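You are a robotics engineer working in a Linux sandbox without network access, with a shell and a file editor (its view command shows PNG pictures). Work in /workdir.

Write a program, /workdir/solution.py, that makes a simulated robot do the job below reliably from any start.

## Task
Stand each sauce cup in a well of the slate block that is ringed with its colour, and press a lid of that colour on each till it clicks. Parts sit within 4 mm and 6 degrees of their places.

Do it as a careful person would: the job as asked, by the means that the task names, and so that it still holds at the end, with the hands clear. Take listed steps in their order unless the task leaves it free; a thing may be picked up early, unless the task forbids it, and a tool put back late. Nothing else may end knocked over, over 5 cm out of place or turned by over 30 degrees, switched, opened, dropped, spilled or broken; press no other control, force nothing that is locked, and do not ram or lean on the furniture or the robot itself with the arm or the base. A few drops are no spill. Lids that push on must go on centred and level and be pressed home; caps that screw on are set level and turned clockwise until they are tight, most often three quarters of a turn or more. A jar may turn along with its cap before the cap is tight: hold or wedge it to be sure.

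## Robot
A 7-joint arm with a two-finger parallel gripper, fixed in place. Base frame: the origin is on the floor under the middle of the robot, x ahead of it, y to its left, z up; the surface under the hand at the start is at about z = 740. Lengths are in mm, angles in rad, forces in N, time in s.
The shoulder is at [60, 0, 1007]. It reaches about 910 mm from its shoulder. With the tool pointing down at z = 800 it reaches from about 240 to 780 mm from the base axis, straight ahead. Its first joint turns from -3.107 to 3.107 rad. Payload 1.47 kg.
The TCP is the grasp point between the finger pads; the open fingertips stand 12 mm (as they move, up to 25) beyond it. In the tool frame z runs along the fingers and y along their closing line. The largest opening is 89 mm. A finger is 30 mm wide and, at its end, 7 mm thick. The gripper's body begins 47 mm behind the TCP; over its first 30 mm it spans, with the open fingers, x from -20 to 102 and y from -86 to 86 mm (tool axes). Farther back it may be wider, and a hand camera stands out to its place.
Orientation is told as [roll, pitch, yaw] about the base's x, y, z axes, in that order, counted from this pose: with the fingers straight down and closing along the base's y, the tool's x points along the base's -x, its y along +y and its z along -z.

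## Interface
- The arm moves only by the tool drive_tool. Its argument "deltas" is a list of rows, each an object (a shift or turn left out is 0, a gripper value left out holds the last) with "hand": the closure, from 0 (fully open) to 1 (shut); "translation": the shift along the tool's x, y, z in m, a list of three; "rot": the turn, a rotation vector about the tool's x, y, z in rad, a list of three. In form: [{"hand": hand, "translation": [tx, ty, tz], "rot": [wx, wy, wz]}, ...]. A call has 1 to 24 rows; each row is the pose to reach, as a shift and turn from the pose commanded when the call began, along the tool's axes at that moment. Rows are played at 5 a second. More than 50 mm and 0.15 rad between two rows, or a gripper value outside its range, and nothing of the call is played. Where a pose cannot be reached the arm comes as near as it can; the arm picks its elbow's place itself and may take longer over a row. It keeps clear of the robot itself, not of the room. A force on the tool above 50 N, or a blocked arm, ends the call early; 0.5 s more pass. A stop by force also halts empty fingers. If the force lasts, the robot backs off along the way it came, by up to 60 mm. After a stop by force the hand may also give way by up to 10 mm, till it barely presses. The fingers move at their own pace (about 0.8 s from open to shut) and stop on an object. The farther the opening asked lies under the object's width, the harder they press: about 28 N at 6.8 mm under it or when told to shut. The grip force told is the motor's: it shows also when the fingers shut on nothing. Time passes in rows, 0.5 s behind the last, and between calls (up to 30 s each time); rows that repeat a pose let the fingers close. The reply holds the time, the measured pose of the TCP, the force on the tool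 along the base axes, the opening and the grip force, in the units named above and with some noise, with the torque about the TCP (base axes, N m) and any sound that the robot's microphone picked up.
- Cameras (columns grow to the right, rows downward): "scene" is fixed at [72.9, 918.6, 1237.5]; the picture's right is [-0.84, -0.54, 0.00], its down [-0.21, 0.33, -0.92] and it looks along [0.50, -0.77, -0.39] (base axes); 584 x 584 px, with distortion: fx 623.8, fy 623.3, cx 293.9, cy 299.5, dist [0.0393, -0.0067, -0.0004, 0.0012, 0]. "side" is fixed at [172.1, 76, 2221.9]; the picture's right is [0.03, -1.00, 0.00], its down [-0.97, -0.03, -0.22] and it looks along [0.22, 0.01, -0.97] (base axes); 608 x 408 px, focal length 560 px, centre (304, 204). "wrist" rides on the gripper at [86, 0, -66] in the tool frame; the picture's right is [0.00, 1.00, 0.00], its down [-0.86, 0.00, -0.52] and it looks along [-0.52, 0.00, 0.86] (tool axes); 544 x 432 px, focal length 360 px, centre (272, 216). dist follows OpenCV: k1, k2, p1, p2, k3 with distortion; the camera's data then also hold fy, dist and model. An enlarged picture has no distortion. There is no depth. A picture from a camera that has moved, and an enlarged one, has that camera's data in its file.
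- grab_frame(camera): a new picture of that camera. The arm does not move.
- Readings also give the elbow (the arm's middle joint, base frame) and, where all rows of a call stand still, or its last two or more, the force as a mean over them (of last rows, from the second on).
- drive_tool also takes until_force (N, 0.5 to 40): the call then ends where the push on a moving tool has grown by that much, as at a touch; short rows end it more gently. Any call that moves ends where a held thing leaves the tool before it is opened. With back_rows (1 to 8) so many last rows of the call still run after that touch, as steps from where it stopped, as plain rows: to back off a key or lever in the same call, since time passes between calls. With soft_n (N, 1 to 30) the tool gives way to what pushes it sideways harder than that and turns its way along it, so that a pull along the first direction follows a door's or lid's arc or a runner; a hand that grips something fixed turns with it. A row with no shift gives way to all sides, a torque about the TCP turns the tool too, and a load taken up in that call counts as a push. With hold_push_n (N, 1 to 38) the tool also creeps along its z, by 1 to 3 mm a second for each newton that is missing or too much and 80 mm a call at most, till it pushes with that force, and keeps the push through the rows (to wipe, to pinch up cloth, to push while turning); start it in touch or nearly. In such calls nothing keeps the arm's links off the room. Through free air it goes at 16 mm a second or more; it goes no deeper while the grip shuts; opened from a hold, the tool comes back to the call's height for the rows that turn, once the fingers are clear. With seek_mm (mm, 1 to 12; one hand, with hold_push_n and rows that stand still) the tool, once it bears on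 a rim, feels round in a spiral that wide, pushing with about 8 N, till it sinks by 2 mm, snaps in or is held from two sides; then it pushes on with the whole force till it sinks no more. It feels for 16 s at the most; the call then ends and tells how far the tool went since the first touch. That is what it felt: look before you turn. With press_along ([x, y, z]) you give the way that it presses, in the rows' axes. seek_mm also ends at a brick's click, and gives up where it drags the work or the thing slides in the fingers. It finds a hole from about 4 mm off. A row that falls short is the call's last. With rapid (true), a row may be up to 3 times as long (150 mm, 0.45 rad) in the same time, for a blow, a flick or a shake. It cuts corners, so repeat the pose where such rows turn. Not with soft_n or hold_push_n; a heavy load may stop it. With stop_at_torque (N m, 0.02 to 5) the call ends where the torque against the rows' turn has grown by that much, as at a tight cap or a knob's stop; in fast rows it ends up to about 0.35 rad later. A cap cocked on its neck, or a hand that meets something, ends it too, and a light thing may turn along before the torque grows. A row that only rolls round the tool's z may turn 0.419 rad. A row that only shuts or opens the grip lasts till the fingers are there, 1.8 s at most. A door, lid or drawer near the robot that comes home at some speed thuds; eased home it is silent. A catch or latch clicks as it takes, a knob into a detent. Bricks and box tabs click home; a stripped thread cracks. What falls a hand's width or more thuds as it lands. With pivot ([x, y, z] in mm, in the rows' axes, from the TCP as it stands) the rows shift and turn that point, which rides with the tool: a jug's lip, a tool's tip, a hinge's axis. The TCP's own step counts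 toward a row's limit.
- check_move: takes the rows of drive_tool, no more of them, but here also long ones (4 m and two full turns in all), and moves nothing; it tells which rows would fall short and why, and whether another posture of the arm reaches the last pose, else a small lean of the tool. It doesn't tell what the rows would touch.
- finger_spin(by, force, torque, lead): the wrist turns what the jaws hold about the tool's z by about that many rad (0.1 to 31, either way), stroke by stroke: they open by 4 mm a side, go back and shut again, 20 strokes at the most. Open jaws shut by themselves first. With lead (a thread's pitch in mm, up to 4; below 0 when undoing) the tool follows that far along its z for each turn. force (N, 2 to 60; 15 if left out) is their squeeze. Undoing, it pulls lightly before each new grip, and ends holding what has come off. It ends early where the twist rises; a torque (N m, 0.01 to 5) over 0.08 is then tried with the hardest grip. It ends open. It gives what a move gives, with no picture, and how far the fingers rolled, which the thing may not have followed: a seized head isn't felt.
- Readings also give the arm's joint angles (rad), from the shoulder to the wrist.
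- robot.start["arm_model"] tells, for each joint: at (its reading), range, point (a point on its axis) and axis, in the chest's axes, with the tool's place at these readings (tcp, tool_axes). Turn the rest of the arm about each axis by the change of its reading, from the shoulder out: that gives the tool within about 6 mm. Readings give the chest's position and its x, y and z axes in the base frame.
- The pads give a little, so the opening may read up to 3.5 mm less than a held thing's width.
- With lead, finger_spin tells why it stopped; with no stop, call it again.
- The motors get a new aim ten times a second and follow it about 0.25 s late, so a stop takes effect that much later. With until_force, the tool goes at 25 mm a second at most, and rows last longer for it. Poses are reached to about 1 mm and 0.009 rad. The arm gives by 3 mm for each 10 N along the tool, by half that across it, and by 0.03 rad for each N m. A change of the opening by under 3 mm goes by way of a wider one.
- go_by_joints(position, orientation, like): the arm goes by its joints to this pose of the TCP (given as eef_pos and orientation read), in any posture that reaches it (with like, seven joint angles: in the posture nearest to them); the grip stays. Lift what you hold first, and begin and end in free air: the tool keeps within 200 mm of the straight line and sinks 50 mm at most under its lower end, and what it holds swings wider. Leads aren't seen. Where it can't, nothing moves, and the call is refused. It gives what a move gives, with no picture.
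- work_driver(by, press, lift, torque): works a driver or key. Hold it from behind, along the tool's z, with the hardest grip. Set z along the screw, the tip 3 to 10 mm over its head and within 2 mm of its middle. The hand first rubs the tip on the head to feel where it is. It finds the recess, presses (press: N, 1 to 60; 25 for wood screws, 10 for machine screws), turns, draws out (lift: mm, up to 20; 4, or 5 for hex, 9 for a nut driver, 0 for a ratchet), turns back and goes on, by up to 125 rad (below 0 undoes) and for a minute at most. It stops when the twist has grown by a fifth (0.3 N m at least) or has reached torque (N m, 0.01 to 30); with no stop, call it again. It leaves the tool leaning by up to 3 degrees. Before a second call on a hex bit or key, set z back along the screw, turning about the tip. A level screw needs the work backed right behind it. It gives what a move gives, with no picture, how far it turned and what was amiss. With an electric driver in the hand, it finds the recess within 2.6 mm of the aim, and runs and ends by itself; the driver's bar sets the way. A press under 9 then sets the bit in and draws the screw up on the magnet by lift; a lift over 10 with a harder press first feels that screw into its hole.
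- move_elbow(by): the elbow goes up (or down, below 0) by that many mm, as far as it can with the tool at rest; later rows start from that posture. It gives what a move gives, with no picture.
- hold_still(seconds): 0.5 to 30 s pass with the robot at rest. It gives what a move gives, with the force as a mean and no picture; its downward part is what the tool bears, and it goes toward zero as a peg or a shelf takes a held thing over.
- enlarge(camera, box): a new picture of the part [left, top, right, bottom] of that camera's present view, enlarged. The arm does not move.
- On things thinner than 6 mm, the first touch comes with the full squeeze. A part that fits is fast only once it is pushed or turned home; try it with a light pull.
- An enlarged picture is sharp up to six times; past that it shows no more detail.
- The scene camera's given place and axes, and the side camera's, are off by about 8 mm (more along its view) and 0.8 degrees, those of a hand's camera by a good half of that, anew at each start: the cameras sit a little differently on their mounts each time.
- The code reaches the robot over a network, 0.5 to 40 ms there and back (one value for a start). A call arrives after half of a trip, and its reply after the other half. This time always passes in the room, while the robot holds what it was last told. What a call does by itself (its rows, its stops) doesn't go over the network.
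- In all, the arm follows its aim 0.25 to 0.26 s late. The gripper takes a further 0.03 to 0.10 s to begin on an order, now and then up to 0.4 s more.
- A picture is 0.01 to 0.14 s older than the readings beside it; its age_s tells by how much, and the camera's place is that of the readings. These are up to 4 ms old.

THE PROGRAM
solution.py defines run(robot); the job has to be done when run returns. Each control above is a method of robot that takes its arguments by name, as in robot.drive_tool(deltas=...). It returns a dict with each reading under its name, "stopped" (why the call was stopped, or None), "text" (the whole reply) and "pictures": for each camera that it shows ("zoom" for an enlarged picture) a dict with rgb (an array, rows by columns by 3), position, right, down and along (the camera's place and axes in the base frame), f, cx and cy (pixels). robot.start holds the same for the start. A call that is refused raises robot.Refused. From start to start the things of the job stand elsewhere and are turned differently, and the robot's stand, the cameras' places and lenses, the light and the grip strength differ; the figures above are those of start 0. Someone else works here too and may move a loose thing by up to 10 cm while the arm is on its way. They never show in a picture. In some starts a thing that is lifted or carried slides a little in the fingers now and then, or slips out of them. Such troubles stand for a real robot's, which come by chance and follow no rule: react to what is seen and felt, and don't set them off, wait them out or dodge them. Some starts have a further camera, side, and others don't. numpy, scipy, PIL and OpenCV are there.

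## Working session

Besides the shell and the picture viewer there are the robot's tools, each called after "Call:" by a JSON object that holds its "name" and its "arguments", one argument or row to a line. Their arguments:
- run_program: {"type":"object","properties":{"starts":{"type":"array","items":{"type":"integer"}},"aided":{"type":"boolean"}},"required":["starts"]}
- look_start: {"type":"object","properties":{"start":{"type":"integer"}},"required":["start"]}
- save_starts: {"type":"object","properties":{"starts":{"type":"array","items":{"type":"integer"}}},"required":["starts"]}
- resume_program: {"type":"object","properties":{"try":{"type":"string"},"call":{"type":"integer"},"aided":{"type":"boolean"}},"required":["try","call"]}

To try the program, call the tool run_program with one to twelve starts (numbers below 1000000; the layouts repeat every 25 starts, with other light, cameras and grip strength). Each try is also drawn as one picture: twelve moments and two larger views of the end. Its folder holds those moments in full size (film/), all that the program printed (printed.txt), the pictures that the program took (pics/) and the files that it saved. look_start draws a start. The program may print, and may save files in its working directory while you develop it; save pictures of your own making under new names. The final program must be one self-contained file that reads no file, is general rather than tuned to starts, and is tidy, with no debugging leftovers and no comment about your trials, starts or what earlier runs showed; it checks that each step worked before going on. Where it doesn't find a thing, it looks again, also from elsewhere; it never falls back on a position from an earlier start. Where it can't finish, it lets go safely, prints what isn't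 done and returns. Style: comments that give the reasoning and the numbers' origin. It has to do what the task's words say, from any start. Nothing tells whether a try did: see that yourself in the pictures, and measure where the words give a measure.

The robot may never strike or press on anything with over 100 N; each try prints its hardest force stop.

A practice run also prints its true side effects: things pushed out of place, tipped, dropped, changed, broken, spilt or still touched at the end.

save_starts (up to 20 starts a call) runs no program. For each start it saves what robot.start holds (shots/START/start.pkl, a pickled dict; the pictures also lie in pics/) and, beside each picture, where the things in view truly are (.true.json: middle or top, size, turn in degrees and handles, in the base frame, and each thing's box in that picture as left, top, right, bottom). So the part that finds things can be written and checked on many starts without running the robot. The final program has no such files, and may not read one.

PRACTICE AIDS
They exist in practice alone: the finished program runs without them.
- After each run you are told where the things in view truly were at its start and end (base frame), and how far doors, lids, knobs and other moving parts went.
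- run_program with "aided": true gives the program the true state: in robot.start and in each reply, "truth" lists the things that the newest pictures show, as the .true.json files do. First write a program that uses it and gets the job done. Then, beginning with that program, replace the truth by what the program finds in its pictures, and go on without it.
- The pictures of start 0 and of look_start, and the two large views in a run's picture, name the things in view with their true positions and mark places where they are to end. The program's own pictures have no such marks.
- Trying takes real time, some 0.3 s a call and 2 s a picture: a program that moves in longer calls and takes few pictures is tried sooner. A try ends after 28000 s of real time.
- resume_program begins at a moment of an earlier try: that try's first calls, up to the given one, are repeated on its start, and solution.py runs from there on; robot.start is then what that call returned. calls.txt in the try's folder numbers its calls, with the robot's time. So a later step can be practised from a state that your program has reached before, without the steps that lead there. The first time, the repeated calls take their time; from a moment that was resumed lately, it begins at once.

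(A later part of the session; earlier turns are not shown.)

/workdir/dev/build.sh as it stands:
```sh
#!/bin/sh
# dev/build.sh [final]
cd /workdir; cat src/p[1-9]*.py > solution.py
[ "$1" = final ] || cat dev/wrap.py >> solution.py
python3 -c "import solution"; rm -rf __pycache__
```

Call:
{"name": "run_program", "arguments": {
  "starts": [1,12,102,106,120,116],
  "aided": true
}}

```text
start 1: the program crashed; ended at 0 s after 0 calls; force stops 0; side effects: none; picture: runs/015_start1/film.png
truly, at the start (base frame, mm): slate sauce block middle [592.0, -25.0, 754.0], turned -88.0 degrees; tartar sauce cup middle [712.0, 345.0, 758.0], turned -76.0 degrees; hot sauce cup middle [495.0, 318.0, 766.0], turned -35.0 degrees; tartar sauce cup middle [418.0, 75.0, 758.0], turned -112.0 degrees; mustard sauce cup middle [498.0, 234.0, 766.0], turned 55.0 degrees; tartar sauce cup middle [614.0, 355.0, 761.0], turned -35.0 degrees; hot sauce cup middle [675.0, 244.0, 766.0], turned -29.0 degrees; cream cup lid middle [698.0, -320.0, 753.0], turned 130.0 degrees; red cup lid middle [643.0, -415.0, 752.0], turned -157.0 degrees; cream cup lid middle [697.0, -227.0, 753.0], turned 120.0 degrees; yellow cup lid middle [569.0, -305.0, 753.0], turned 107.0 degrees; cream cup lid middle [420.0, -155.0, 745.0], turned 58.0 degrees; red cup lid middle [490.0, -425.0, 749.0], turned -27.0 degrees; brown cup board middle [610.0, 220.0, 744.0], turned -90.0 degrees
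truly, at the end (base frame, mm): slate sauce block middle [592.0, -25.0, 754.0], turned -88.0 degrees; tartar sauce cup middle [712.0, 345.0, 758.0], turned -76.0 degrees; hot sauce cup middle [495.0, 318.0, 766.0], turned -35.0 degrees; tartar sauce cup middle [418.0, 75.0, 758.0], turned -112.0 degrees; mustard sauce cup middle [498.0, 234.0, 766.0], turned 55.0 degrees; tartar sauce cup middle [614.0, 355.0, 761.0], turned -35.0 degrees; hot sauce cup middle [675.0, 244.0, 766.0], turned -29.0 degrees; cream cup lid middle [698.0, -320.0, 753.0], turned 130.0 degrees; red cup lid middle [643.0, -415.0, 752.0], turned -157.0 degrees; cream cup lid middle [697.0, -227.0, 753.0], turned 120.0 degrees; yellow cup lid middle [569.0, -305.0, 753.0], turned 107.0 degrees; cream cup lid middle [420.0, -155.0, 745.0], turned 58.0 degrees; red cup lid middle [490.0, -425.0, 749.0], turned -27.0 degrees; brown cup board middle [610.0, 220.0, 744.0], turned -90.0 degrees
Traceback (most recent call last):
  File "solution.py", line 1549, in <module>
    for _n in ('find','measure_seated','aim','stand_cup','press_lid','press_with_fingertips','set_down','recover','review_block','survey','seek_block'): _trace(Job,_n)
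                                                                                                                                                         ~~~~~~^^^^^^^^
  File "solution.py", line 1539, in _trace
    f=getattr(cls,name)
AttributeError: type object 'Job' has no attribute 'find'

start 12: the program crashed; ended at 0 s after 0 calls; force stops 0; side effects: none; picture: runs/015_start12/film.png
truly, at the start (base frame, mm): slate sauce block middle [657.0, 163.0, 754.0], turned 92.0 degrees; tartar sauce cup middle [665.0, 534.0, 763.0], turned -44.0 degrees; hot sauce cup middle [421.0, 374.0, 758.0], turned 139.0 degrees; tartar sauce cup middle [544.0, 441.0, 766.0], turned -99.0 degrees; mustard sauce cup middle [405.0, 472.0, 758.0], turned -62.0 degrees; tartar sauce cup middle [553.0, 519.0, 766.0], turned 141.0 degrees; hot sauce cup middle [417.0, 147.0, 758.0], turned -40.0 degrees; cream cup lid middle [463.0, -17.0, 749.0], turned -94.0 degrees; red cup lid middle [556.0, -99.0, 753.0], turned -87.0 degrees; cream cup lid middle [491.0, -186.0, 753.0], turned -52.0 degrees; yellow cup lid middle [648.0, -262.0, 745.0], turned -36.0 degrees; cream cup lid middle [703.0, -26.0, 753.0], turned 9.0 degrees; red cup lid middle [890.0, -106.0, 745.0], turned -177.0 degrees; blue lid board middle [607.0, -118.0, 744.0], turned -91.0 degrees
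truly, at the end (base frame, mm): slate sauce block middle [657.0, 163.0, 754.0], turned 92.0 degrees; tartar sauce cup middle [665.0, 534.0, 763.0], turned -44.0 degrees; hot sauce cup middle [421.0, 374.0, 758.0], turned 139.0 degrees; tartar sauce cup middle [544.0, 441.0, 766.0], turned -99.0 degrees; mustard sauce cup middle [405.0, 472.0, 758.0], turned -62.0 degrees; tartar sauce cup middle [553.0, 519.0, 766.0], turned 141.0 degrees; hot sauce cup middle [417.0, 147.0, 758.0], turned -40.0 degrees; cream cup lid middle [463.0, -17.0, 749.0], turned -94.0 degrees; red cup lid middle [556.0, -99.0, 753.0], turned -87.0 degrees; cream cup lid middle [491.0, -186.0, 753.0], turned -52.0 degrees; yellow cup lid middle [648.0, -262.0, 745.0], turned -36.0 degrees; cream cup lid middle [703.0, -26.0, 753.0], turned 9.0 degrees; red cup lid middle [890.0, -106.0, 745.0], turned -177.0 degrees; blue lid board middle [607.0, -118.0, 744.0], turned -91.0 degrees
Traceback (most recent call last):
  File "solution.py", line 1549, in <module>
    for _n in ('find','measure_seated','aim','stand_cup','press_lid','press_with_fingertips','set_down','recover','review_block','survey','seek_block'): _trace(Job,_n)
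                                                                                                                                                         ~~~~~~^^^^^^^^
  File "solution.py", line 1539, in _trace
    f=getattr(cls,name)
AttributeError: type object 'Job' has no attribute 'find'

start 102: the program crashed; ended at 0 s after 0 calls; force stops 0; side effects: none; picture: runs/015_start102/film.png
truly, at the start (base frame, mm): slate sauce block middle [605.0, 55.0, 754.0], turned -90.0 degrees; tartar sauce cup middle [561.0, 330.0, 766.0], turned 58.0 degrees; hot sauce cup middle [453.0, 126.0, 758.0], turned -72.0 degrees; tartar sauce cup middle [458.0, 23.0, 758.0], turned 83.0 degrees; mustard sauce cup middle [800.0, 444.0, 758.0], turned 124.0 degrees; tartar sauce cup middle [389.0, 221.0, 758.0], turned -176.0 degrees; hot sauce cup middle [588.0, 469.0, 758.0], turned -155.0 degrees; cream cup lid middle [407.0, -264.0, 745.0], turned 42.0 degrees; red cup lid middle [425.0, -162.0, 745.0], turned 83.0 degrees; cream cup lid middle [723.0, -251.0, 753.0], turned 83.0 degrees; yellow cup lid middle [469.0, -63.0, 745.0], turned 93.0 degrees; cream cup lid middle [628.0, -209.0, 753.0], turned -68.0 degrees; red cup lid middle [747.0, -374.0, 745.0], turned 158.0 degrees; blue lid board middle [610.0, -210.0, 744.0], turned -90.0 degrees
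truly, at the end (base frame, mm): slate sauce block middle [605.0, 55.0, 754.0], turned -90.0 degrees; tartar sauce cup middle [561.0, 330.0, 766.0], turned 58.0 degrees; hot sauce cup middle [453.0, 126.0, 758.0], turned -72.0 degrees; tartar sauce cup middle [458.0, 23.0, 758.0], turned 83.0 degrees; mustard sauce cup middle [800.0, 444.0, 758.0], turned 124.0 degrees; tartar sauce cup middle [389.0, 221.0, 758.0], turned -176.0 degrees; hot sauce cup middle [588.0, 469.0, 758.0], turned -155.0 degrees; cream cup lid middle [407.0, -264.0, 745.0], turned 42.0 degrees; red cup lid middle [425.0, -162.0, 745.0], turned 83.0 degrees; cream cup lid middle [723.0, -251.0, 753.0], turned 83.0 degrees; yellow cup lid middle [469.0, -63.0, 745.0], turned 93.0 degrees; cream cup lid middle [628.0, -209.0, 753.0], turned -68.0 degrees; red cup lid middle [747.0, -374.0, 745.0], turned 158.0 degrees; blue lid board middle [610.0, -210.0, 744.0], turned -90.0 degrees
Traceback (most recent call last):
  File "solution.py", line 1549, in <module>
    for _n in ('find','measure_seated','aim','stand_cup','press_lid','press_with_fingertips','set_down','recover','review_block','survey','seek_block'): _trace(Job,_n)
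                                                                                                                                                         ~~~~~~^^^^^^^^
  File "solution.py", line 1539, in _trace
    f=getattr(cls,name)
AttributeError: type object 'Job' has no attribute 'find'

start 106: the program crashed; ended at 0 s after 0 calls; force stops 0; side effects: none; picture: runs/015_start106/film.png
truly, at the start (base frame, mm): slate sauce block middle [655.0, 5.0, 754.0], turned -90.0 degrees; tartar sauce cup middle [738.0, 369.0, 766.0], turned 72.0 degrees; hot sauce cup middle [651.0, 348.0, 766.0], turned -24.0 degrees; tartar sauce cup middle [525.0, 200.0, 763.0], turned -173.0 degrees; mustard sauce cup middle [802.0, 271.0, 762.0], turned -21.0 degrees; tartar sauce cup middle [514.0, -29.0, 758.0], turned 142.0 degrees; hot sauce cup middle [631.0, 206.0, 766.0], turned -47.0 degrees; cream cup lid middle [660.0, -267.0, 753.0], turned 172.0 degrees; red cup lid middle [489.0, -216.0, 745.0], turned 1.0 degrees; cream cup lid middle [733.0, -169.0, 753.0], turned -80.0 degrees; yellow cup lid middle [541.0, -342.0, 751.0], turned 61.0 degrees; cream cup lid middle [875.0, -267.0, 745.0], turned 108.0 degrees; red cup lid middle [642.0, -429.0, 745.0], turned -54.0 degrees
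truly, at the end (base frame, mm): slate sauce block middle [655.0, 5.0, 754.0], turned -90.0 degrees; tartar sauce cup middle [738.0, 369.0, 766.0], turned 72.0 degrees; hot sauce cup middle [651.0, 348.0, 766.0], turned -24.0 degrees; tartar sauce cup middle [525.0, 200.0, 763.0], turned -173.0 degrees; mustard sauce cup middle [802.0, 271.0, 762.0], turned -21.0 degrees; tartar sauce cup middle [514.0, -29.0, 758.0], turned 142.0 degrees; hot sauce cup middle [631.0, 206.0, 766.0], turned -47.0 degrees; cream cup lid middle [660.0, -267.0, 753.0], turned 172.0 degrees; red cup lid middle [489.0, -216.0, 745.0], turned 1.0 degrees; cream cup lid middle [733.0, -169.0, 753.0], turned -80.0 degrees; yellow cup lid middle [541.0, -342.0, 751.0], turned 61.0 degrees; cream cup lid middle [875.0, -267.0, 745.0], turned 108.0 degrees; red cup lid middle [642.0, -429.0, 745.0], turned -54.0 degrees
Traceback (most recent call last):
  File "solution.py", line 1549, in <module>
    for _n in ('find','measure_seated','aim','stand_cup','press_lid','press_with_fingertips','set_down','recover','review_block','survey','seek_block'): _trace(Job,_n)
                                                                                                                                                         ~~~~~~^^^^^^^^
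  File "solution.py", line 1539, in _trace
    f=getattr(cls,name)
AttributeError: type object 'Job' has no attribute 'find'

start 120: the program crashed; ended at 0 s after 0 calls; force stops 0; side effects: none; picture: runs/015_start120/film.png
truly, at the start (base frame, mm): slate sauce block middle [466.0, -56.0, 754.0], turned -169.0 degrees; tartar sauce cup middle [694.0, 229.0, 766.0], turned 92.0 degrees; hot sauce cup middle [586.0, 287.0, 766.0], turned -107.0 degrees; tartar sauce cup middle [638.0, 386.0, 758.0], turned 92.0 degrees; mustard sauce cup middle [349.0, 158.0, 758.0], turned 110.0 degrees; tartar sauce cup middle [432.0, 106.0, 758.0], turned -158.0 degrees; hot sauce cup middle [423.0, 190.0, 758.0], turned -85.0 degrees; cream cup lid middle [375.0, -400.0, 745.0], turned -143.0 degrees; red cup lid middle [688.0, 63.0, 745.0], turned 74.0 degrees; cream cup lid middle [792.0, -323.0, 745.0], turned 18.0 degrees; yellow cup lid middle [703.0, -260.0, 753.0], turned 72.0 degrees; cream cup lid middle [403.0, -229.0, 745.0], turned 139.0 degrees; red cup lid middle [536.0, -430.0, 749.0], turned 121.0 degrees
truly, at the end (base frame, mm): slate sauce block middle [466.0, -56.0, 754.0], turned -169.0 degrees; tartar sauce cup middle [694.0, 229.0, 766.0], turned 92.0 degrees; hot sauce cup middle [586.0, 287.0, 766.0], turned -107.0 degrees; tartar sauce cup middle [638.0, 386.0, 758.0], turned 92.0 degrees; mustard sauce cup middle [349.0, 158.0, 758.0], turned 110.0 degrees; tartar sauce cup middle [432.0, 106.0, 758.0], turned -158.0 degrees; hot sauce cup middle [423.0, 190.0, 758.0], turned -85.0 degrees; cream cup lid middle [375.0, -400.0, 745.0], turned -143.0 degrees; red cup lid middle [688.0, 63.0, 745.0], turned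 74.0 degrees; cream cup lid middle [792.0, -323.0, 745.0], turned 18.0 degrees; yellow cup lid middle [703.0, -260.0, 753.0], turned 72.0 degrees; cream cup lid middle [403.0, -229.0, 745.0], turned 139.0 degrees; red cup lid middle [536.0, -430.0, 749.0], turned 121.0 degrees
Traceback (most recent call last):
  File "solution.py", line 1549, in <module>
    for _n in ('find','measure_seated','aim','stand_cup','press_lid','press_with_fingertips','set_down','recover','review_block','survey','seek_block'): _trace(Job,_n)
                                                                                                                                                         ~~~~~~^^^^^^^^
  File "solution.py", line 1539, in _trace
    f=getattr(cls,name)
AttributeError: type object 'Job' has no attribute 'find'

start 116: the program crashed; ended at 0 s after 0 calls; force stops 0; side effects: none; picture: runs/015_start116/film.png
truly, at the start (base frame, mm): slate sauce block middle [605.0, 55.0, 754.0], turned -90.0 degrees; tartar sauce cup middle [701.0, 396.0, 766.0], turned 107.0 degrees; hot sauce cup middle [382.0, 370.0, 758.0], turned -51.0 degrees; tartar sauce cup middle [604.0, 287.0, 766.0], turned -8.0 degrees; mustard sauce cup middle [680.0, 227.0, 766.0], turned 92.0 degrees; tartar sauce cup middle [604.0, 455.0, 761.0], turned -39.0 degrees; hot sauce cup middle [411.0, 218.0, 758.0], turned -54.0 degrees; cream cup lid middle [820.0, -213.0, 745.0], turned 98.0 degrees; red cup lid middle [420.0, -256.0, 745.0], turned 92.0 degrees; cream cup lid middle [652.0, -326.0, 750.0], turned -1.0 degrees; yellow cup lid middle [451.0, -39.0, 745.0], turned 122.0 degrees; cream cup lid middle [692.0, -164.0, 753.0], turned -90.0 degrees; red cup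 lid middle [452.0, -355.0, 745.0], turned 105.0 degrees; brown cup board middle [610.0, 320.0, 744.0], turned -90.0 degrees
truly, at the end (base frame, mm): slate sauce block middle [605.0, 55.0, 754.0], turned -90.0 degrees; tartar sauce cup middle [701.0, 396.0, 766.0], turned 107.0 degrees; hot sauce cup middle [382.0, 370.0, 758.0], turned -51.0 degrees; tartar sauce cup middle [604.0, 287.0, 766.0], turned -8.0 degrees; mustard sauce cup middle [680.0, 227.0, 766.0], turned 92.0 degrees; tartar sauce cup middle [604.0, 455.0, 761.0], turned -39.0 degrees; hot sauce cup middle [411.0, 218.0, 758.0], turned -54.0 degrees; cream cup lid middle [820.0, -213.0, 745.0], turned 98.0 degrees; red cup lid middle [420.0, -256.0, 745.0], turned 92.0 degrees; cream cup lid middle [652.0, -326.0, 750.0], turned -1.0 degrees; yellow cup lid middle [451.0, -39.0, 745.0], turned 122.0 degrees; cream cup lid middle [692.0, -164.0, 753.0], turned -90.0 degrees; red cup lid middle [452.0, -355.0, 745.0], turned 105.0 degrees; brown cup board middle [610.0, 320.0, 744.0], turned -90.0 degrees
Traceback (most recent call last):
  File "solution.py", line 1549, in <module>
    for _n in ('find','measure_seated','aim','stand_cup','press_lid','press_with_fingertips','set_down','recover','review_block','survey','seek_block'): _trace(Job,_n)
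                                                                                                                                                         ~~~~~~^^^^^^^^
  File "solution.py", line 1539, in _trace
    f=getattr(cls,name)
AttributeError: type object 'Job' has no attribute 'find'
```

```bash
cd /workdir && sed -i "s/for _n in ('find',/for _n in ('inspect',/" dev/wrap.py && dev/build.sh && echo built && python3 -m pyflakes solution.py 2>&1 | head
```

```text
built
python3.13: No module named pyflakes
```

```bash
cd /workdir && ls && wc -l src/*.py && cat dev/build.sh && cat dev/wrap.py
```

```text
dev
pics
runs
shots
solution.py
src
start0
  314 src/p1_geom.py
  351 src/p2_vision.py
  164 src/p3_parts.py
  147 src/p4_scene.py
  143 src/p5_plan.py
  400 src/p6_job.py
 1519 total
#!/bin/sh
# dev/build.sh [final]
cd /workdir; cat src/p[1-9]*.py > solution.py
[ "$1" = final ] || cat dev/wrap.py >> solution.py
python3 -c "import solution"; rm -rf __pycache__


# ---- dev logging
import time as _t, pickle as _pk, traceback as _tb
np.set_printoptions(suppress=True,precision=1,linewidth=200)
_F=None; _N=[0]; _V=[]; _T={}
def _log(*a): print(f'[{_N[0]}]',*a,file=_F,flush=True)
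def _ps(p): return f'{p} {p.middle} T{np.degrees(p.tilt):.1f}'
def _fmt(x):
    if isinstance(x,Part): return _ps(x)
    if isinstance(x,Hold): return f'Hold({_fmt(x.pose)} op{x.opening} way{len(x.way)})'
    if isinstance(x,Pose):
        l,t=_J[0].arm.lean_and_twist(x); return f'{x.pos} lean{np.degrees(length(l)):.0f} tw{t:.2f} sl{_J[0].arm.slack(x):.0f}'
    if isinstance(x,View): return f'V{x.n}'
    if isinstance(x,(list,tuple)): return '['+', '.join(_fmt(y) for y in x)+']'
    if isinstance(x,float): return f'{x:.2f}'
    return str(x)
_J=[None]
def _trace(cls,name,after=None):
    f=getattr(cls,name)
    def g(self,*a,**k):
        t0=_t.process_time()
        try: r=f(self,*a,**k)
        except Stuck as e:
            if not hasattr(e,'seen'): e.seen=1; _log('!!',name,e)
            raise
        _log(name,_fmt(a),'->',_fmt(r),after(self) if after else '',f'{_t.process_time()-t0:.1f}s'); return r
    setattr(cls,name,g)
def _held(j): return '' if j.held is None else f'held {j.held.face} ax {j.held.pose.axis*57.3} op {j.arm.opening}'
for _n in ('inspect','measure_seated','aim','stand_cup','press_lid','press_with_fingertips','set_down','recover','review_block','survey','seek_block'): _trace(Job,_n)
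_trace(Job,'pick',_held); _trace(Job,'measure_held',_held)
_trace(Job,'get_to_know',lambda j:f'{j.mount_error.pos} blk {j.scene.block.pos} {j.scene.rings} leaf {j.scene.leaflet and j.scene.leaflet.pos} boards {[b.pos for b in j.scene.boards]}')
_trace(Job,'feel',lambda j:f'at {j.arm.pose.pos} F {j.arm.force} {j.arm.sounds} op {j.arm.opening}')
_trace(Planner,'to_grip')
_trace(Scene,'take_stock',lambda s:'; '.join(_ps(p) for p in s.loose))
_trace(Scene,'track_block',lambda s:f'{s.block.pos}')
_bf=best_fit
def best_fit(views,guesses,**k):
    r=_bf(views,guesses,**k)
    if k: _log('   fit',_fmt(views),len(guesses),_ps(r[0]),'d',r[0].face-guesses[0].face,f'{r[1]:.2f}')
    return r
_en=Scene._enter
def _enter(self,part,score):
    if score<.62: _log('   weak',_ps(part),f'{score:.2f}')
    return _en(self,part,score)
Scene._enter=_enter
_vi=View.__init__
def _vinit(self,picture,tool,opening,*a):
    _vi(self,picture,tool,opening,*a); self.n=len(_V)
    p=dict(picture); p['rgb']=cv2.imencode('.png',p['rgb'])[1]; _V.append((_N[0],p,tuple(tool),opening))
View.__init__=_vinit
_ji=Job.__init__
def _jinit(self,r): _J[0]=self; _ji(self,r)
Job.__init__=_jinit
class _R:
    def __init__(s,r): s.r=r; s.start=r.start; s.Refused=r.Refused; s.low=9999
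    def __getattr__(s,n):
        def f(**k):
            _N[0]+=1
            d=getattr(s.r,n)(**k)
            if n=='check_move' and 'fall short' in d['text']: _log('   check:',d['text'][:260].replace('\n',' '))
            if n=='drive_tool' and (d['stopped'] and 'until_force' not in k or 'short' in d['text']): _log('   STOP',d['text'][:400].replace('\n',' '))
            if 'heard' in d: _log('   heard',d['heard'])
            if 'elbow' in d: s.low=min(s.low,d['elbow'][2]); s.d=d
            for t in d.get('truth',[]):
                key=(t['name'],tuple(t['centre']),t['tilt'])
                if key not in _T: _T[key]=1; _log('      truth',*key)
            return d
        return f
_run=run
def run(robot):
    global _F
    _F=open('log.txt','w'); r=_R(robot)
    try: _run(r)
    except Exception: _log(_tb.format_exc()); print(_tb.format_exc()[-600:])
    j=_J[0]; s=j.scene
    print('calls',_N[0],'pics',len(_V),'t',r.d['t'],'cpu',round(_t.process_time()),'elbow',r.low)
    _pk.dump((_V,j.wood,tuple(j.mount_error),s.block and tuple(s.block),s.leaflet and tuple(s.leaflet)),open('views.pkl','wb'))
```

```bash
cd /workdir && cat src/p6_job.py
```

```text
# --------------------------------------------------------------------------- the job

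MOST_SETBACKS, MOST_FRUITLESS = 16, 9
TOUCH = 4.0             # ten times the noise of the force reading
SNAP_PUSH = 16.0        # lids click at 11 to 13 N; the pads begin to slide at about 15 N
FIRM_PUSH = 25.0


class Job:
    def __init__(self, robot):
        self.robot = robot
        self.arm = Arm(robot)
        self.scene = Scene()
        self.planner = Planner(self.arm, self.scene)
        self.mount_error = level_pose()
        self.wood = None
        self.held = None        # the part in the fingers, with its pose in the tool's axes
        self.surveys = self.setbacks = 0

    # ---- moving

    def load(self):
        """The points that ride with the tool."""
        points = hand_points(round(self.arm.opening))
        return points if self.held is None else np.vstack([points, self.held.skin])

    def carried(self):
        """The held part where it is now."""
        return self.held._replace(pose=self.arm.pose.then(self.held.pose))

    def check_hold(self):
        """Pads give by up to 3.5 mm; with less opening than that, the part has gone."""
        if self.held is not None and self.arm.opening < 2 * RADIUS[self.held.kind] - 8:
            part, self.held = self.carried(), None
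            self.scene.loose.append(part._replace(pose=level_pose(*part.middle[:2], self.scene.table)))
            raise Stuck(f"the {part} is not in the fingers")

    def go(self, *way, **options):
        if not self.arm.move(*way, **options):
            why = self.arm.stopped
            self.arm.rest()
            self.check_hold()
            raise Stuck(f"the arm was stopped: {why}")
        self.check_hold()

    def feel(self, goal, force, shift):
        """Creeps toward the goal by so much a row; tells whether something stopped it."""
        stopped = not self.arm.move(goal, shift=shift, until_force=force)
        self.check_hold()
        return stopped

    def rise(self):
        hover = self.planner.hover(self.arm.pose, self.load())
        if length(hover.pos - self.arm.pose.pos) > 4:
            self.go(hover, shift=15)

    def let_go(self, opening):
        part, self.held = self.carried(), None
        self.arm.grip(opening)
        return part

    # ---- looking

    def look(self):
        """A picture is up to 0.14 s older than its pose, so the arm comes to rest first."""
        self.arm.rest()
        picture = self.robot.grab_frame(camera="wrist")["pictures"]["wrist"]
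        view = View(picture, self.arm.pose, self.arm.opening, self.mount_error, self.wood)
        self.scene.mask_leaflet(view)
        return view

    def look_at(self, target, distance, twists=(None, None)):
        """Views of the target from several sides. Empty fingers open wide, out of the picture."""
        views = []
        for twist in twists:
            way = self.planner.to_see(target, distance, self.load(), views[-1] if views else None, twist)
            if way:
                self.go(*way, opening=None if self.held else FULL_OPENING)
                views.append(self.look())
        if not views:
            raise Stuck("no pose in reach shows the place")
        return views

    def survey(self):
        """Views of the whole table from 500 mm over it, on a far and a near arc.

        The tool stays above the leaflet's top. Every other survey looks from between the
        stations of the last, and from lower down.
        """
        arm, other = self.arm, self.surveys % 2
        self.surveys += 1
        far = [(b, 490, 42) for b in ((55, 33, 11, -11, -33, -55) if other else (42, 21, 0, -21, -42))]
        near = [(b, 410, 24) for b in ((-54, -18, 18, 54) if other else (-36, 0, 36))]
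        side = 1 if arm.pose.pos[1] > 0 else -1
        views = []
        for bearing, reach, lean in far + near:
            outward = turn(UP * side * np.radians(bearing))
            pos = arm.shoulder * [1, 1, 0] + outward @ [reach, 0, self.scene.table + 390 - 60 * other]
            way = self.planner.way_to(arm.compose(pos, outward @ [0, -np.radians(lean), 0], 0), self.load())
            if way:
                self.go(*way, opening=None if self.held else FULL_OPENING)
                views.append(self.look())
        if not views:
            raise Stuck("the arm cannot get up over the table")
        return views

    def get_to_know(self):
        """Calibrates the camera and finds everything on the table."""
        scene, views = self.scene, []
        while (scene.block is None or scene.leaflet is None) and self.surveys < 2:
            views = self.survey()
            self.wood = wood_tone(views)
            for view in views:
                view.wood = self.wood
            scene.block = find_block(views, scene.table)
            scene.leaflet = scene.leaflet or find_leaflet(views, scene.table)
        if scene.block is None:
            raise Stuck("the slate block is not to be seen")
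        close = self.look_at(scene.block.outer(UP * RING_HEIGHT), 280, (1.8, 0.6, -0.6, -1.8))
        self.mount_error, (scene.block, score) = calibrate(views + close, scene.block)
        if score < SURE:
            raise Stuck("the camera cannot be calibrated on the block")
        scene.table = scene.block.pos[2]
        scene.rings = ring_colours(close, scene.block)
        scene.leaflet = find_leaflet(views, scene.table) or scene.leaflet
        for view in views:
            scene.mask_leaflet(view)
        scene.tabletop = find_tabletop(views, scene.table)
        scene.boards = find_boards(views, scene.table)
        scene.take_stock(views)

    def search(self, kind):
        """The loose parts that wells wait for, nearest first. Lacking any, it surveys anew."""
        scene = self.scene
        # The last survey also follows up faint spots.
        for least in (None, CLEAR_SPOT, CLEAR_SPOT / 2):
            if least:
                views = self.survey()
                scene.track_block(views)
                scene.take_stock(views, least)
            parts = [p for p in scene.loose if p.kind == kind and scene.open_wells(kind, p.colour)]
            if parts:
                break
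        return sorted(parts, key=lambda p: length(p.middle - self.arm.pose.pos))

    def inspect(self, guess):
        """Measures a part and its neighbours from close by. Gives None if it is not there."""
        self.scene.take_stock(self.look_at(guess.middle, 215))
        alike = [p for p in self.scene.loose if str(p) == str(guess) and length(p.middle - guess.middle) < 45]
        return min(alike, key=lambda p: length(p.middle - guess.middle), default=None)

    def measure_held(self, view):
        """A part can slide along the pads and swing about the line between them."""
        tool, expected = view.tool, self.carried()
        freedom = {"doubt": (4, 1, 4, 0.03, 0.08, 0.03), "axes": tool.rot}
        part, score = best_fit([view], [expected], **freedom)
        if score < 0.7:
            hinge = expected.pose.outer(UP * GRIP_HEIGHT[expected.kind])
            guesses = [part_at(expected.kind, expected.colour, hinge + tool.rot @ [x, 0, z],
                               GRIP_HEIGHT[expected.kind], turn(tool.rot[:, 1] * pitch) @ expected.pose.axis)
                       for x, z in ((0, 0), (-7, 0), (7, 0), (0, 7))
                       for pitch in (0, -0.25, 0.25, -0.55, 0.55, -0.9, 0.9)]
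            other, other_score = best_fit([view], guesses, **freedom)
            if other_score > score + 0.05:
                part, score = other, other_score
        if score < LIKELY:
            raise Stuck(f"the {expected} cannot be made out in the fingers")
        self.held = part._replace(pose=tool.inverse().then(part.pose))

    def measure_seated(self, views, kind, well):
        """Tells whether the views show such a part in its place, and notes just where."""
        guess = Part(kind, self.scene.rings[well], self.scene.seat(kind, well))
        part, score = best_fit(views, [guess], doubt=(3, 3, 0.3, 0.03, 0.03, 0))
        seated = score > LIKELY and self.scene.sits_in(part, well)
        if seated and kind == "cup":
            self.scene.note_placed(part, well)
        return seated

    # ---- handling

    def pick(self, part):
        hold = self.planner.to_grip(part)
        if hold is None:
            raise Stuck(f"the fingers cannot get at the {part}")
        self.go(*hold.way, opening=hold.opening)
        # Three stages, since each takes out the error of the one before.
        self.go(hold.hover)
        for gap, shift in ((12, 5), (0, 3)):
            goal = hold.pose.shifted(way_out(hold.pose) * gap)
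            if self.feel(goal, TOUCH, shift):
                raise Stuck(f"the fingers met something on the way to the {part}")
        seen, score = best_fit([self.look()], [part], doubt=(3, 3, 0.5, 0.02, 0.02, 0.02))
        if score < LIKELY or length(seen.middle - part.middle) > 4:
            raise Stuck(f"the {part} is not between the fingers")
        self.arm.grip(0)
        self.scene.forget(part)
        in_hand = self.arm.pose.inverse().then(seen.pose)
        centring = [0, -in_hand.outer(UP * GRIP_HEIGHT[part.kind])[1], 0]
        self.held = part._replace(pose=in_hand.shifted(centring))
        self.check_hold()
        self.rise()

    def aim(self, well):
        """Brings the held part over its place and measures both there. Gives the hold at home."""
        scene, kind = self.scene, self.held.kind
        for _ in range(4):
            hold = self.planner.to_put(self.held, scene.seat(kind, well))
            if hold is None:
                raise Stuck(f"the {self.held} cannot be put in place as it is held")
            self.go(*hold.way)
            view = self.look()
            self.check_hold()
            self.measure_held(view)
            if not scene.track_block([view], [self.carried()]):
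                self.seek_block()
                continue
            now = self.carried().pose
            seat = Pose(scene.seat(kind, well).pos, turn(swing(now.axis, UP)) @ now.rot)
            home = seat.then(self.held.pose.inverse())
            # A larger correction is planned, and measured, anew.
            if length(home.pos - hold.pose.pos) < 4 and length(turn_between(home.rot, hold.pose.rot)) < 0.1:
                return hold._replace(pose=home)
        raise Stuck(f"the {self.held} does not come to rest over its place")

    def seek_block(self):
        views = self.survey()
        if not self.scene.track_block([v.without([self.held._replace(pose=v.tool.then(self.held.pose))])
                                       for v in views]):
            raise Stuck("the slate block is not to be seen")

    def insert(self, well):
        """Lowers the held part into its place till it touches, and gives the hold there.

        What misses stops on a rim, short of home by the whole depth that it should go in.
        """
        depth = WELL_DEPTH if self.held.kind == "cup" else LID_OVERLAP
        for _ in range(2):
            hold = self.aim(well)
            self.arm.sounds.clear()
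            touched = any(self.feel(hold.pose.shifted(UP * gap), TOUCH, shift)
                          for gap, shift in ((depth + 12, 5), (depth + 3, 3), (-5, 1.2)))
            if self.clicked() or touched and self.arm.pose.pos[2] - hold.pose.pos[2] < 4:
                return hold
            self.rise()
        if self.held.kind == "lid":
            self.scene.strike_off("cup", well)
        raise Stuck(f"the {self.held} does not go into its place")

    def clicked(self):
        return any("snap" in sound or "click" in sound for sound in self.arm.sounds)

    def stand_cup(self, well):
        hold = self.insert(well)
        cup = self.let_go(hold.opening)
        self.scene.loose.append(cup)
        self.rise()
        if not self.measure_seated([self.look()], "cup", well):
            raise Stuck(f"the {cup} does not sit in its well")
        self.scene.forget(cup)

    def press_lid(self, well):
        """A lid let go on the rim would cock, so it is pushed home while still held."""
        hold = self.insert(well)
        if not self.clicked():
            # The arm gives by 3 mm for each 10 N.
            self.feel(self.arm.pose.shifted(-UP * (2 + 0.3 * SNAP_PUSH)), SNAP_PUSH, 1)
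        lid = self.let_go(hold.opening)
        self.scene.loose.append(lid)
        self.rise()
        if not self.clicked() and self.measure_seated([self.look()], "lid", well):
            self.press_with_fingertips(well)
        if not self.clicked():
            raise Stuck(f"the {lid} does not click")
        self.scene.forget(lid)
        self.scene.note_placed(lid, well)

    def press_with_fingertips(self, well):
        """For a grip too weak to push a lid home: the shut fingers press on its middle."""
        arm = self.arm
        top = self.scene.seat("lid", well).pos + UP * (HEIGHT["lid"] + tip_length(0))
        outward = turn(UP * arm.bearing(top))
        pose = min((arm.compose(top, outward @ [0, -lean, 0], twist)
                    for lean, twist in product((0, 0.15, 0.3), (0, -0.8, 0.8, -1.6, 1.6))),
                   key=lambda p: self.planner.strain(p) + 10 * (arm.room(p, hand_points(0), self.scene.airspace()[1:]) < 5))
        arm.grip(0)
        way = self.planner.way_to(self.planner.hover(pose, hand_points(0)), hand_points(0), [pose])
        if way is None:
            raise Stuck("the fingertips cannot get at the lid")
        self.go(*way)
        self.feel(pose.shifted(UP * 5), TOUCH, 4)
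        self.feel(pose.shifted(-UP * (3 + 0.3 * FIRM_PUSH)), FIRM_PUSH, 1)
        self.rise()

    def set_down(self):
        """Puts the held part on a free spot, to be gripped anew.

        It is put upright if the hand can lean that far. If not, a cup is laid down with its
        mouth toward the robot, from where the next hold can raise it.
        """
        for lying, spot in product((False, True), self.planner.free_spots()[:12:3]):
            inward = unit((self.arm.shoulder - spot) * [1, 1, 0])
            axis = UP * np.cos(LYING_TILT) + inward * np.sin(LYING_TILT) if lying else UP
            target = part_at(self.held.kind, self.held.colour, spot, HEIGHT[self.held.kind] / 2, axis)
            hold = self.planner.to_put(self.held, target.pose.shifted(UP * (spot[2] - target.skin[:, 2].min())))
            if hold:
                self.go(*hold.way)
                break
        self.lower_and_let_go()

    def lower_and_let_go(self):
        drop = self.carried().skin[:, 2].min() - self.scene.table
        start = self.arm.pose
        if not self.feel(start.shifted(-UP * (drop - 10)), TOUCH, 4):
            self.feel(start.shifted(-UP * (drop + 10)), TOUCH, 1.2)
        self.scene.loose.append(self.let_go(2 * (RADIUS[self.held.kind] + RELEASE_GAP)))
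        self.rise()

    def recover(self):
        """Gets the hand empty and up in free air, wherever a step broke off."""
        for last_resort in (False, False, True):
            with suppress(Stuck):
                if self.held is not None and last_resort:
                    self.lower_and_let_go()
                self.rise()
                if self.held is not None:
                    self.set_down()
                return

    def review_block(self):
        """Looks the block over, and strikes off what is not in its place after all."""
        scene = self.scene
        views = self.look_at(scene.block.outer(UP * RING_HEIGHT), 300)
        if not scene.track_block(views):
            self.seek_block()
        for kind, well in list(scene.placed):
            covered = kind == "cup" and ("lid", well) in scene.placed
            if not (covered or self.measure_seated(views, kind, well)
                    or self.measure_seated(self.look_at(scene.placed_part(kind, well).face, 215), kind, well)):
                scene.strike_off(kind, well)

    def place_next(self, kind, candidates, choice):
        """Places one of the candidates, unless something has fallen on the block and must go first."""
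        scene = self.scene
        queue = [p for p in scene.loose if scene.over_block(p.middle)] + candidates
        part = self.inspect(queue[choice % len(queue)])
        if part is None:
            return
        self.pick(part)
        # The farthest well first, so that later parts are not carried over it.
        wells = sorted(scene.open_wells(kind, part.colour),
                       key=lambda w: -length(scene.seat(kind, w).pos - part.pose.pos))
        if part.kind != kind or not wells:
            self.set_down()
        else:
            (self.stand_cup if kind == "cup" else self.press_lid)(wells[choice % len(wells)])

    def place_all(self, kind):
        """Places the parts of one kind. After three fruitless turns another part is tried."""
        fruitless = 0
        while self.scene.open_wells(kind) and fruitless < MOST_FRUITLESS and self.setbacks < MOST_SETBACKS:
            candidates = self.search(kind)
            if not candidates:
                return
            before = len(self.scene.placed)
            self.attempt(self.place_next, kind, candidates, fruitless // 3)
            fruitless = 0 if len(self.scene.placed) > before else fruitless + 1

    def attempt(self, step, *arguments):
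        try:
            step(*arguments)
        except Stuck as why:
            print(f"Setback: {why}.")
            self.setbacks += 1
            self.recover()

    def undone(self):
        if not self.scene.rings:
            return ["all cups and lids"]
        return [f"a {ring} {kind}" for kind in ("cup", "lid") for well, ring in enumerate(self.scene.rings)
                if (kind, well) not in self.scene.placed]

    def work(self):
        """All cups, then all lids, with a look at each result; again if something is amiss."""
        for _ in range(3):
            if not self.scene.rings:
                self.attempt(self.get_to_know)
            for kind in ("cup", "lid"):
                if self.scene.open_wells(kind):
                    self.attempt(self.place_all, kind)
                    self.attempt(self.review_block)


def run(robot):
    job = Job(robot)
    job.work()
    undone = job.undone()
    print("Not in place: " + ", ".join(undone) + "." if undone
          else "All cups stand in their wells, and all lids have clicked on.")
```

```bash
cd /workdir && cat src/p1_geom.py
```

```text
"""Stand six sauce cups in the ringed wells of a slate block and snap their lids on.

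The hand camera does all the looking. It is first calibrated on the block's rings. Each
part is then measured from close by, gripped in a pose that is in reach and clear of its
neighbours, measured again in the fingers, and set down by touch. Every step is checked by
sight, touch or sound, and one that failed is done again from a fresh look.

Lengths are in mm, angles in rad and forces in N, in the robot's base frame.
"""
from collections import namedtuple
from contextlib import suppress
from copy import copy
from functools import cached_property, lru_cache, partial
from itertools import islice, product
from operator import itemgetter

import cv2
import numpy as np
from scipy.ndimage import gaussian_filter1d, minimum_filter1d
from scipy.spatial.transform import Rotation

# Sizes of the things, as measured with the calibrated camera, the jaws and by touch.
BLOCK_SIZE = (250.0, 170.0, 28.0)
WELL_PITCH = 82.0
WELL_DEPTH = 16.0
RING_RADII = (24.0, 33.0)
RING_HEIGHT = 28.6              # the rings stand a little proud of the slate
BOARD_SIZE = (250.0, 200.0, 8.0)
LEAFLET_SIZE = (193.0, 420.0, 265.0)    # depth of its foot, width, height
LEAFLET_SLOPE = 134.0           # how far the sheet's top lies behind its lower edge
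RADIUS = {"cup": 24.5, "lid": 28.0}
HEIGHT = {"cup": 36.0, "lid": 9.5}
LID_OVERLAP = 6.0               # a lid that is home reaches this far under the cup's rim

# From the robot's description.
TABLE_GUESS = 740.0             # refined by the calibration
FULL_OPENING = 89.0
PAD_HALF_WIDTH = 15.0
TOOL_DOWN = np.diag([-1.0, 1.0, -1.0])
CAMERA_PLACE = np.array([86.0, 0.0, -66.0])
CAMERA_ALONG = np.array([-0.517, 0.0, 0.856])
ROWS_PER_CALL = 24
ROW_SHIFT, ROW_TURN = 42.0, 0.13        # a little under the limits, 50 mm and 0.15 rad

UP = np.array([0.0, 0.0, 1.0])


class Stuck(Exception):
    """A step cannot be done as things are; the message tells why."""


# --------------------------------------------------------------------------- geometry

def unit(v):
    v = np.asarray(v, float)
    return v / np.maximum(np.linalg.norm(v, axis=-1, keepdims=True), 1e-12)


def length(v):
    return float(np.linalg.norm(v))


def wrap(angle):
    return (angle + np.pi) % (2 * np.pi) - np.pi


def angle_between(a, b):
    return float(np.arccos(np.clip(unit(a) @ unit(b), -1, 1)))


def turn(rotvec):
    return Rotation.from_rotvec(rotvec).as_matrix()


def turn_between(a, b):
    """The rotation vector, in a's axes, that takes the axes a to the axes b."""
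    return Rotation.from_matrix(a.T @ b).as_rotvec()


def swing(a, b):
    """The rotation vector of the shortest turn from direction a to direction b."""
    axis = np.cross(a, b)
    if length(axis) < 1e-9:
        axis = np.cross(a, np.eye(3)[np.argmin(np.abs(a))])
    return unit(axis) * angle_between(a, b)


def circle(radius, height, count):
    angles = np.linspace(0, 2 * np.pi, count, endpoint=False)
    return np.c_[radius * np.cos(angles), radius * np.sin(angles), np.full(count, height)]


class Pose(namedtuple("Pose", "pos rot")):
    """A place and three axes (the columns of rot)."""

    def outer(self, points):
        return np.asarray(points) @ self.rot.T + self.pos

    def inner(self, points):
        return (np.asarray(points) - self.pos) @ self.rot

    def then(self, other):
        return Pose(self.outer(other.pos), self.rot @ other.rot)

    def inverse(self):
        return Pose(-self.pos @ self.rot, self.rot.T)

    def shifted(self, by):
        return Pose(self.pos + by, self.rot)

    @property
    def axis(self):
        return self.rot[:, 2]


def level_pose(x=0.0, y=0.0, z=0.0, yaw=0.0):
    return Pose(np.array([x, y, z], float), turn(UP * yaw))


class Box(namedtuple("Box", "pose low high")):
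    """An obstacle that spans low..high in the axes of its pose."""

    def distance(self, points):
        local = self.pose.inner(points)
        return _outside_by(np.maximum(np.subtract(self.low, local), local - self.high))


class Drum(namedtuple("Drum", "pose radius height")):
    """A cylindrical obstacle that stands on its pose."""

    def distance(self, points):
        x, y, z = self.pose.inner(points).T
        return _outside_by(np.c_[np.hypot(x, y) - self.radius, np.maximum(-z, z - self.height)])


def _outside_by(excess):
    """Signed distance from a solid, given how far each point exceeds each of its bounds."""
    return np.linalg.norm(np.maximum(excess, 0), axis=1) + np.minimum(excess.max(axis=1), 0)


def slab(pose, size, margin=0.0):
    """A box that stands on its pose, wider all round by the margin."""
    half_x, half_y = size[0] / 2 + margin, size[1] / 2 + margin
    return Box(pose, (-half_x, -half_y, -500.0), (half_x, half_y, size[2]))


def clearance(points, obstacles):
    return min((float(o.distance(points).min()) for o in obstacles), default=np.inf)


def tip_length(opening):
    """How far the fingertips stand beyond the TCP.

    The fingers ride on 55 mm links, which gives the described 12 mm when they are open and
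    25 mm at most, at an opening of 18 mm.
    """
    return np.sqrt(55.0 ** 2 - (opening / 2 - 9.0) ** 2) - 29.9


def finger_boxes(opening):
    """Fingertips, fingers and links as (low, high) corners in the tool frame."""
    gap, tip = opening / 2, tip_length(opening)
    boxes = []
    # Half width, inner and outer face from the pad, and extent behind the tip, from pictures.
    for half, inner, outer, front, back in ((15, 0, 7, 0, 12), (15, 0, 14, 12, 36),
                                            (15, 0, 26, 36, 58), (12, 10, 44, 62, 100)):
        boxes.append(((-half, gap + inner, tip - back), (half, gap + outer, tip - front)))
        boxes.append(((-half, -gap - outer, tip - back), (half, -gap - inner, tip - front)))
    return boxes


# The gripper's body in two steps, the box on its back, the wrist, the camera and its stalk.
BODY_BOXES = (((-26, -51, -80), (26, 51, -47)), ((-36, -51, -150), (36, 51, -80)),
              ((-56, -25, -125), (-33, 25, -79)), ((-42, -50, -290), (42, 50, -150)),
              ((72, -15, -92), (104, 15, -52)), ((36, -6, -125), (72, 6, -80)))


def box_skin(low, high, spacing):
    """Points on the faces of a box."""
    ticks = [np.linspace(a, b, int(np.ceil((b - a) / spacing)) + 1) for a, b in zip(low, high)]
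    grid = np.stack(np.meshgrid(*ticks), axis=-1).reshape(-1, 3)
    return grid[((grid == low) | (grid == high)).any(axis=1)]


@lru_cache(maxsize=None)
def hand_points(opening):
    """Points on the hand's surface, closer together on the fingers, which work near things."""
    return np.vstack([box_skin(*box, 10) for box in finger_boxes(opening)[:4]]
                     + [box_skin(*box, 16) for box in finger_boxes(opening)[4:]]
                     + [box_skin(*box, 26) for box in BODY_BOXES])


WRIST_BALL = 55 * unit(box_skin((-1, -1, -1), (1, 1, 1), 1))


# --------------------------------------------------------------------------- the arm

class Arm:
    """Moves the tool through poses of the base frame and keeps the newest readings."""

    def __init__(self, robot):
        self.robot = robot
        self.sounds = []
        self._read(robot.start)
        model = robot.start["arm_model"]
        point = np.array(model["point"])
        self.shoulder = point[1] + robot.start["chest position"]
        self.span = length(point[3] - point[1]) + length(point[4] - point[3])
        self.wrist_offset = length(np.cross(point[6] - point[4], model["axis"][6]))
        self.hand_length = abs((model["tcp"] - point[4]) @ model["axis"][6])

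    def _read(self, reply):
        rot = Rotation.from_euler("xyz", reply["orientation"]).as_matrix() @ TOOL_DOWN
        self.pose = Pose(np.array(reply["eef_pos"], float), rot)
        self.opening = reply["opening"]
        self.force = np.array(reply.get("mean force", reply["contact_force"]))
        self.last_joint = reply["joint angles"][6]
        self.stopped = reply["stopped"]
        if "heard" in reply:
            self.sounds.append(str(reply["heard"]))

    def wrist(self, pose):
        """The wrist joint lies behind the tool and off its axis, on the shoulder's side."""
        side = unit(pose.inner(self.shoulder)[:2])
        return pose.outer(np.r_[side * self.wrist_offset, -self.hand_length])

    def slack(self, pose):
        """How much of the arm's span from shoulder to wrist is left over at this pose."""
        return self.span - length(self.wrist(pose) - self.shoulder)

    def room(self, pose, points, obstacles):
        """How far the wrist, and the points that ride with the tool, keep from the obstacles."""
        return clearance(np.vstack([pose.outer(points), self.wrist(pose) + WRIST_BALL]), obstacles)

    def bearing(self, pos):
        return np.arctan2(pos[1] - self.shoulder[1], pos[0] - self.shoulder[0])

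    def lean_and_twist(self, pose):
        """Splits the tool's turn into a lean from the vertical and a twist about its axis.

        With no twist the camera points away from the robot and the last joint is in the
        middle of its range; that joint reads about minus the twist.
        """
        lean = swing(-UP, pose.axis)
        level = turn(-lean) @ pose.rot
        return lean, wrap(np.arctan2(level[1, 0], level[0, 0]) - self.bearing(pose.pos))

    def compose(self, pos, lean, twist):
        yaw = twist + self.bearing(pos) + np.pi
        return Pose(np.asarray(pos, float), turn(lean) @ turn(UP * yaw) @ TOOL_DOWN)

    def path(self, goals, shift=ROW_SHIFT):
        """Poses, one for each row, along straight lines through the goals.

        The twist is blended, not the shortest turn taken, so that the last joint never has
        to pass its end stop.
        """
        pos = self.pose.pos
        lean, twist = self.lean_and_twist(self.pose)
        twist = wrap(twist + self.last_joint) - self.last_joint
        poses = [self.pose]
        for goal in goals:
            goal_lean, goal_twist = self.lean_and_twist(goal)
            count = max(1, int(np.ceil(length(goal.pos - pos) / shift)))
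            while True:
                leg = [self.compose(pos + (goal.pos - pos) * t, lean + (goal_lean - lean) * t,
                                    twist + (goal_twist - twist) * t)
                       for t in np.arange(1, count + 1) / count]
                worst = max(length(turn_between(a.rot, b.rot))
                            for a, b in zip(poses[-1:] + leg, leg))
                if worst <= ROW_TURN:
                    break
                count = int(np.ceil(count * worst / ROW_TURN))
            poses += leg
            pos, lean, twist = goal.pos, goal_lean, goal_twist
        return poses[1:]

    def _rows(self, poses, opening=None):
        """Rows count from the measured pose, so each call also takes out the last one's error."""
        grip = {} if opening is None else {"hand": float(1 - opening / FULL_OPENING)}
        return [{"translation": (self.pose.inner(p.pos) / 1000).tolist(),
                 "rot": turn_between(self.pose.rot, p.rot).tolist(), **grip} for p in poses]

    def play(self, poses, opening=None, **options):
        """Plays the poses; tells whether they ran to their end."""
        for first in range(0, len(poses), ROWS_PER_CALL):
            rows = self._rows(poses[first:first + ROWS_PER_CALL], opening)
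            try:
                self._read(self.robot.drive_tool(deltas=rows, **options))
            except self.robot.Refused as refusal:
                raise Stuck(f"a move was refused: {refusal}") from refusal
            if self.stopped:
                return False
        return True

    def move(self, *goals, shift=ROW_SHIFT, **options):
        return self.play(self.path(goals, shift), **options)

    def grip(self, opening):
        self.play([self.pose], opening)

    def rest(self):
        self._read(self.robot.hold_still(seconds=0.5))

    def can_reach(self, goals):
        """Asks the robot whether it would get through the goals from where it is."""
        poses = self.path(goals)
        stride = int(np.ceil(len(poses) / ROWS_PER_CALL))
        try:
            reply = self.robot.check_move(deltas=self._rows(poses[::-stride][::-1]))
        except self.robot.Refused:
            return False
        return "fall short" not in reply["text"]
```

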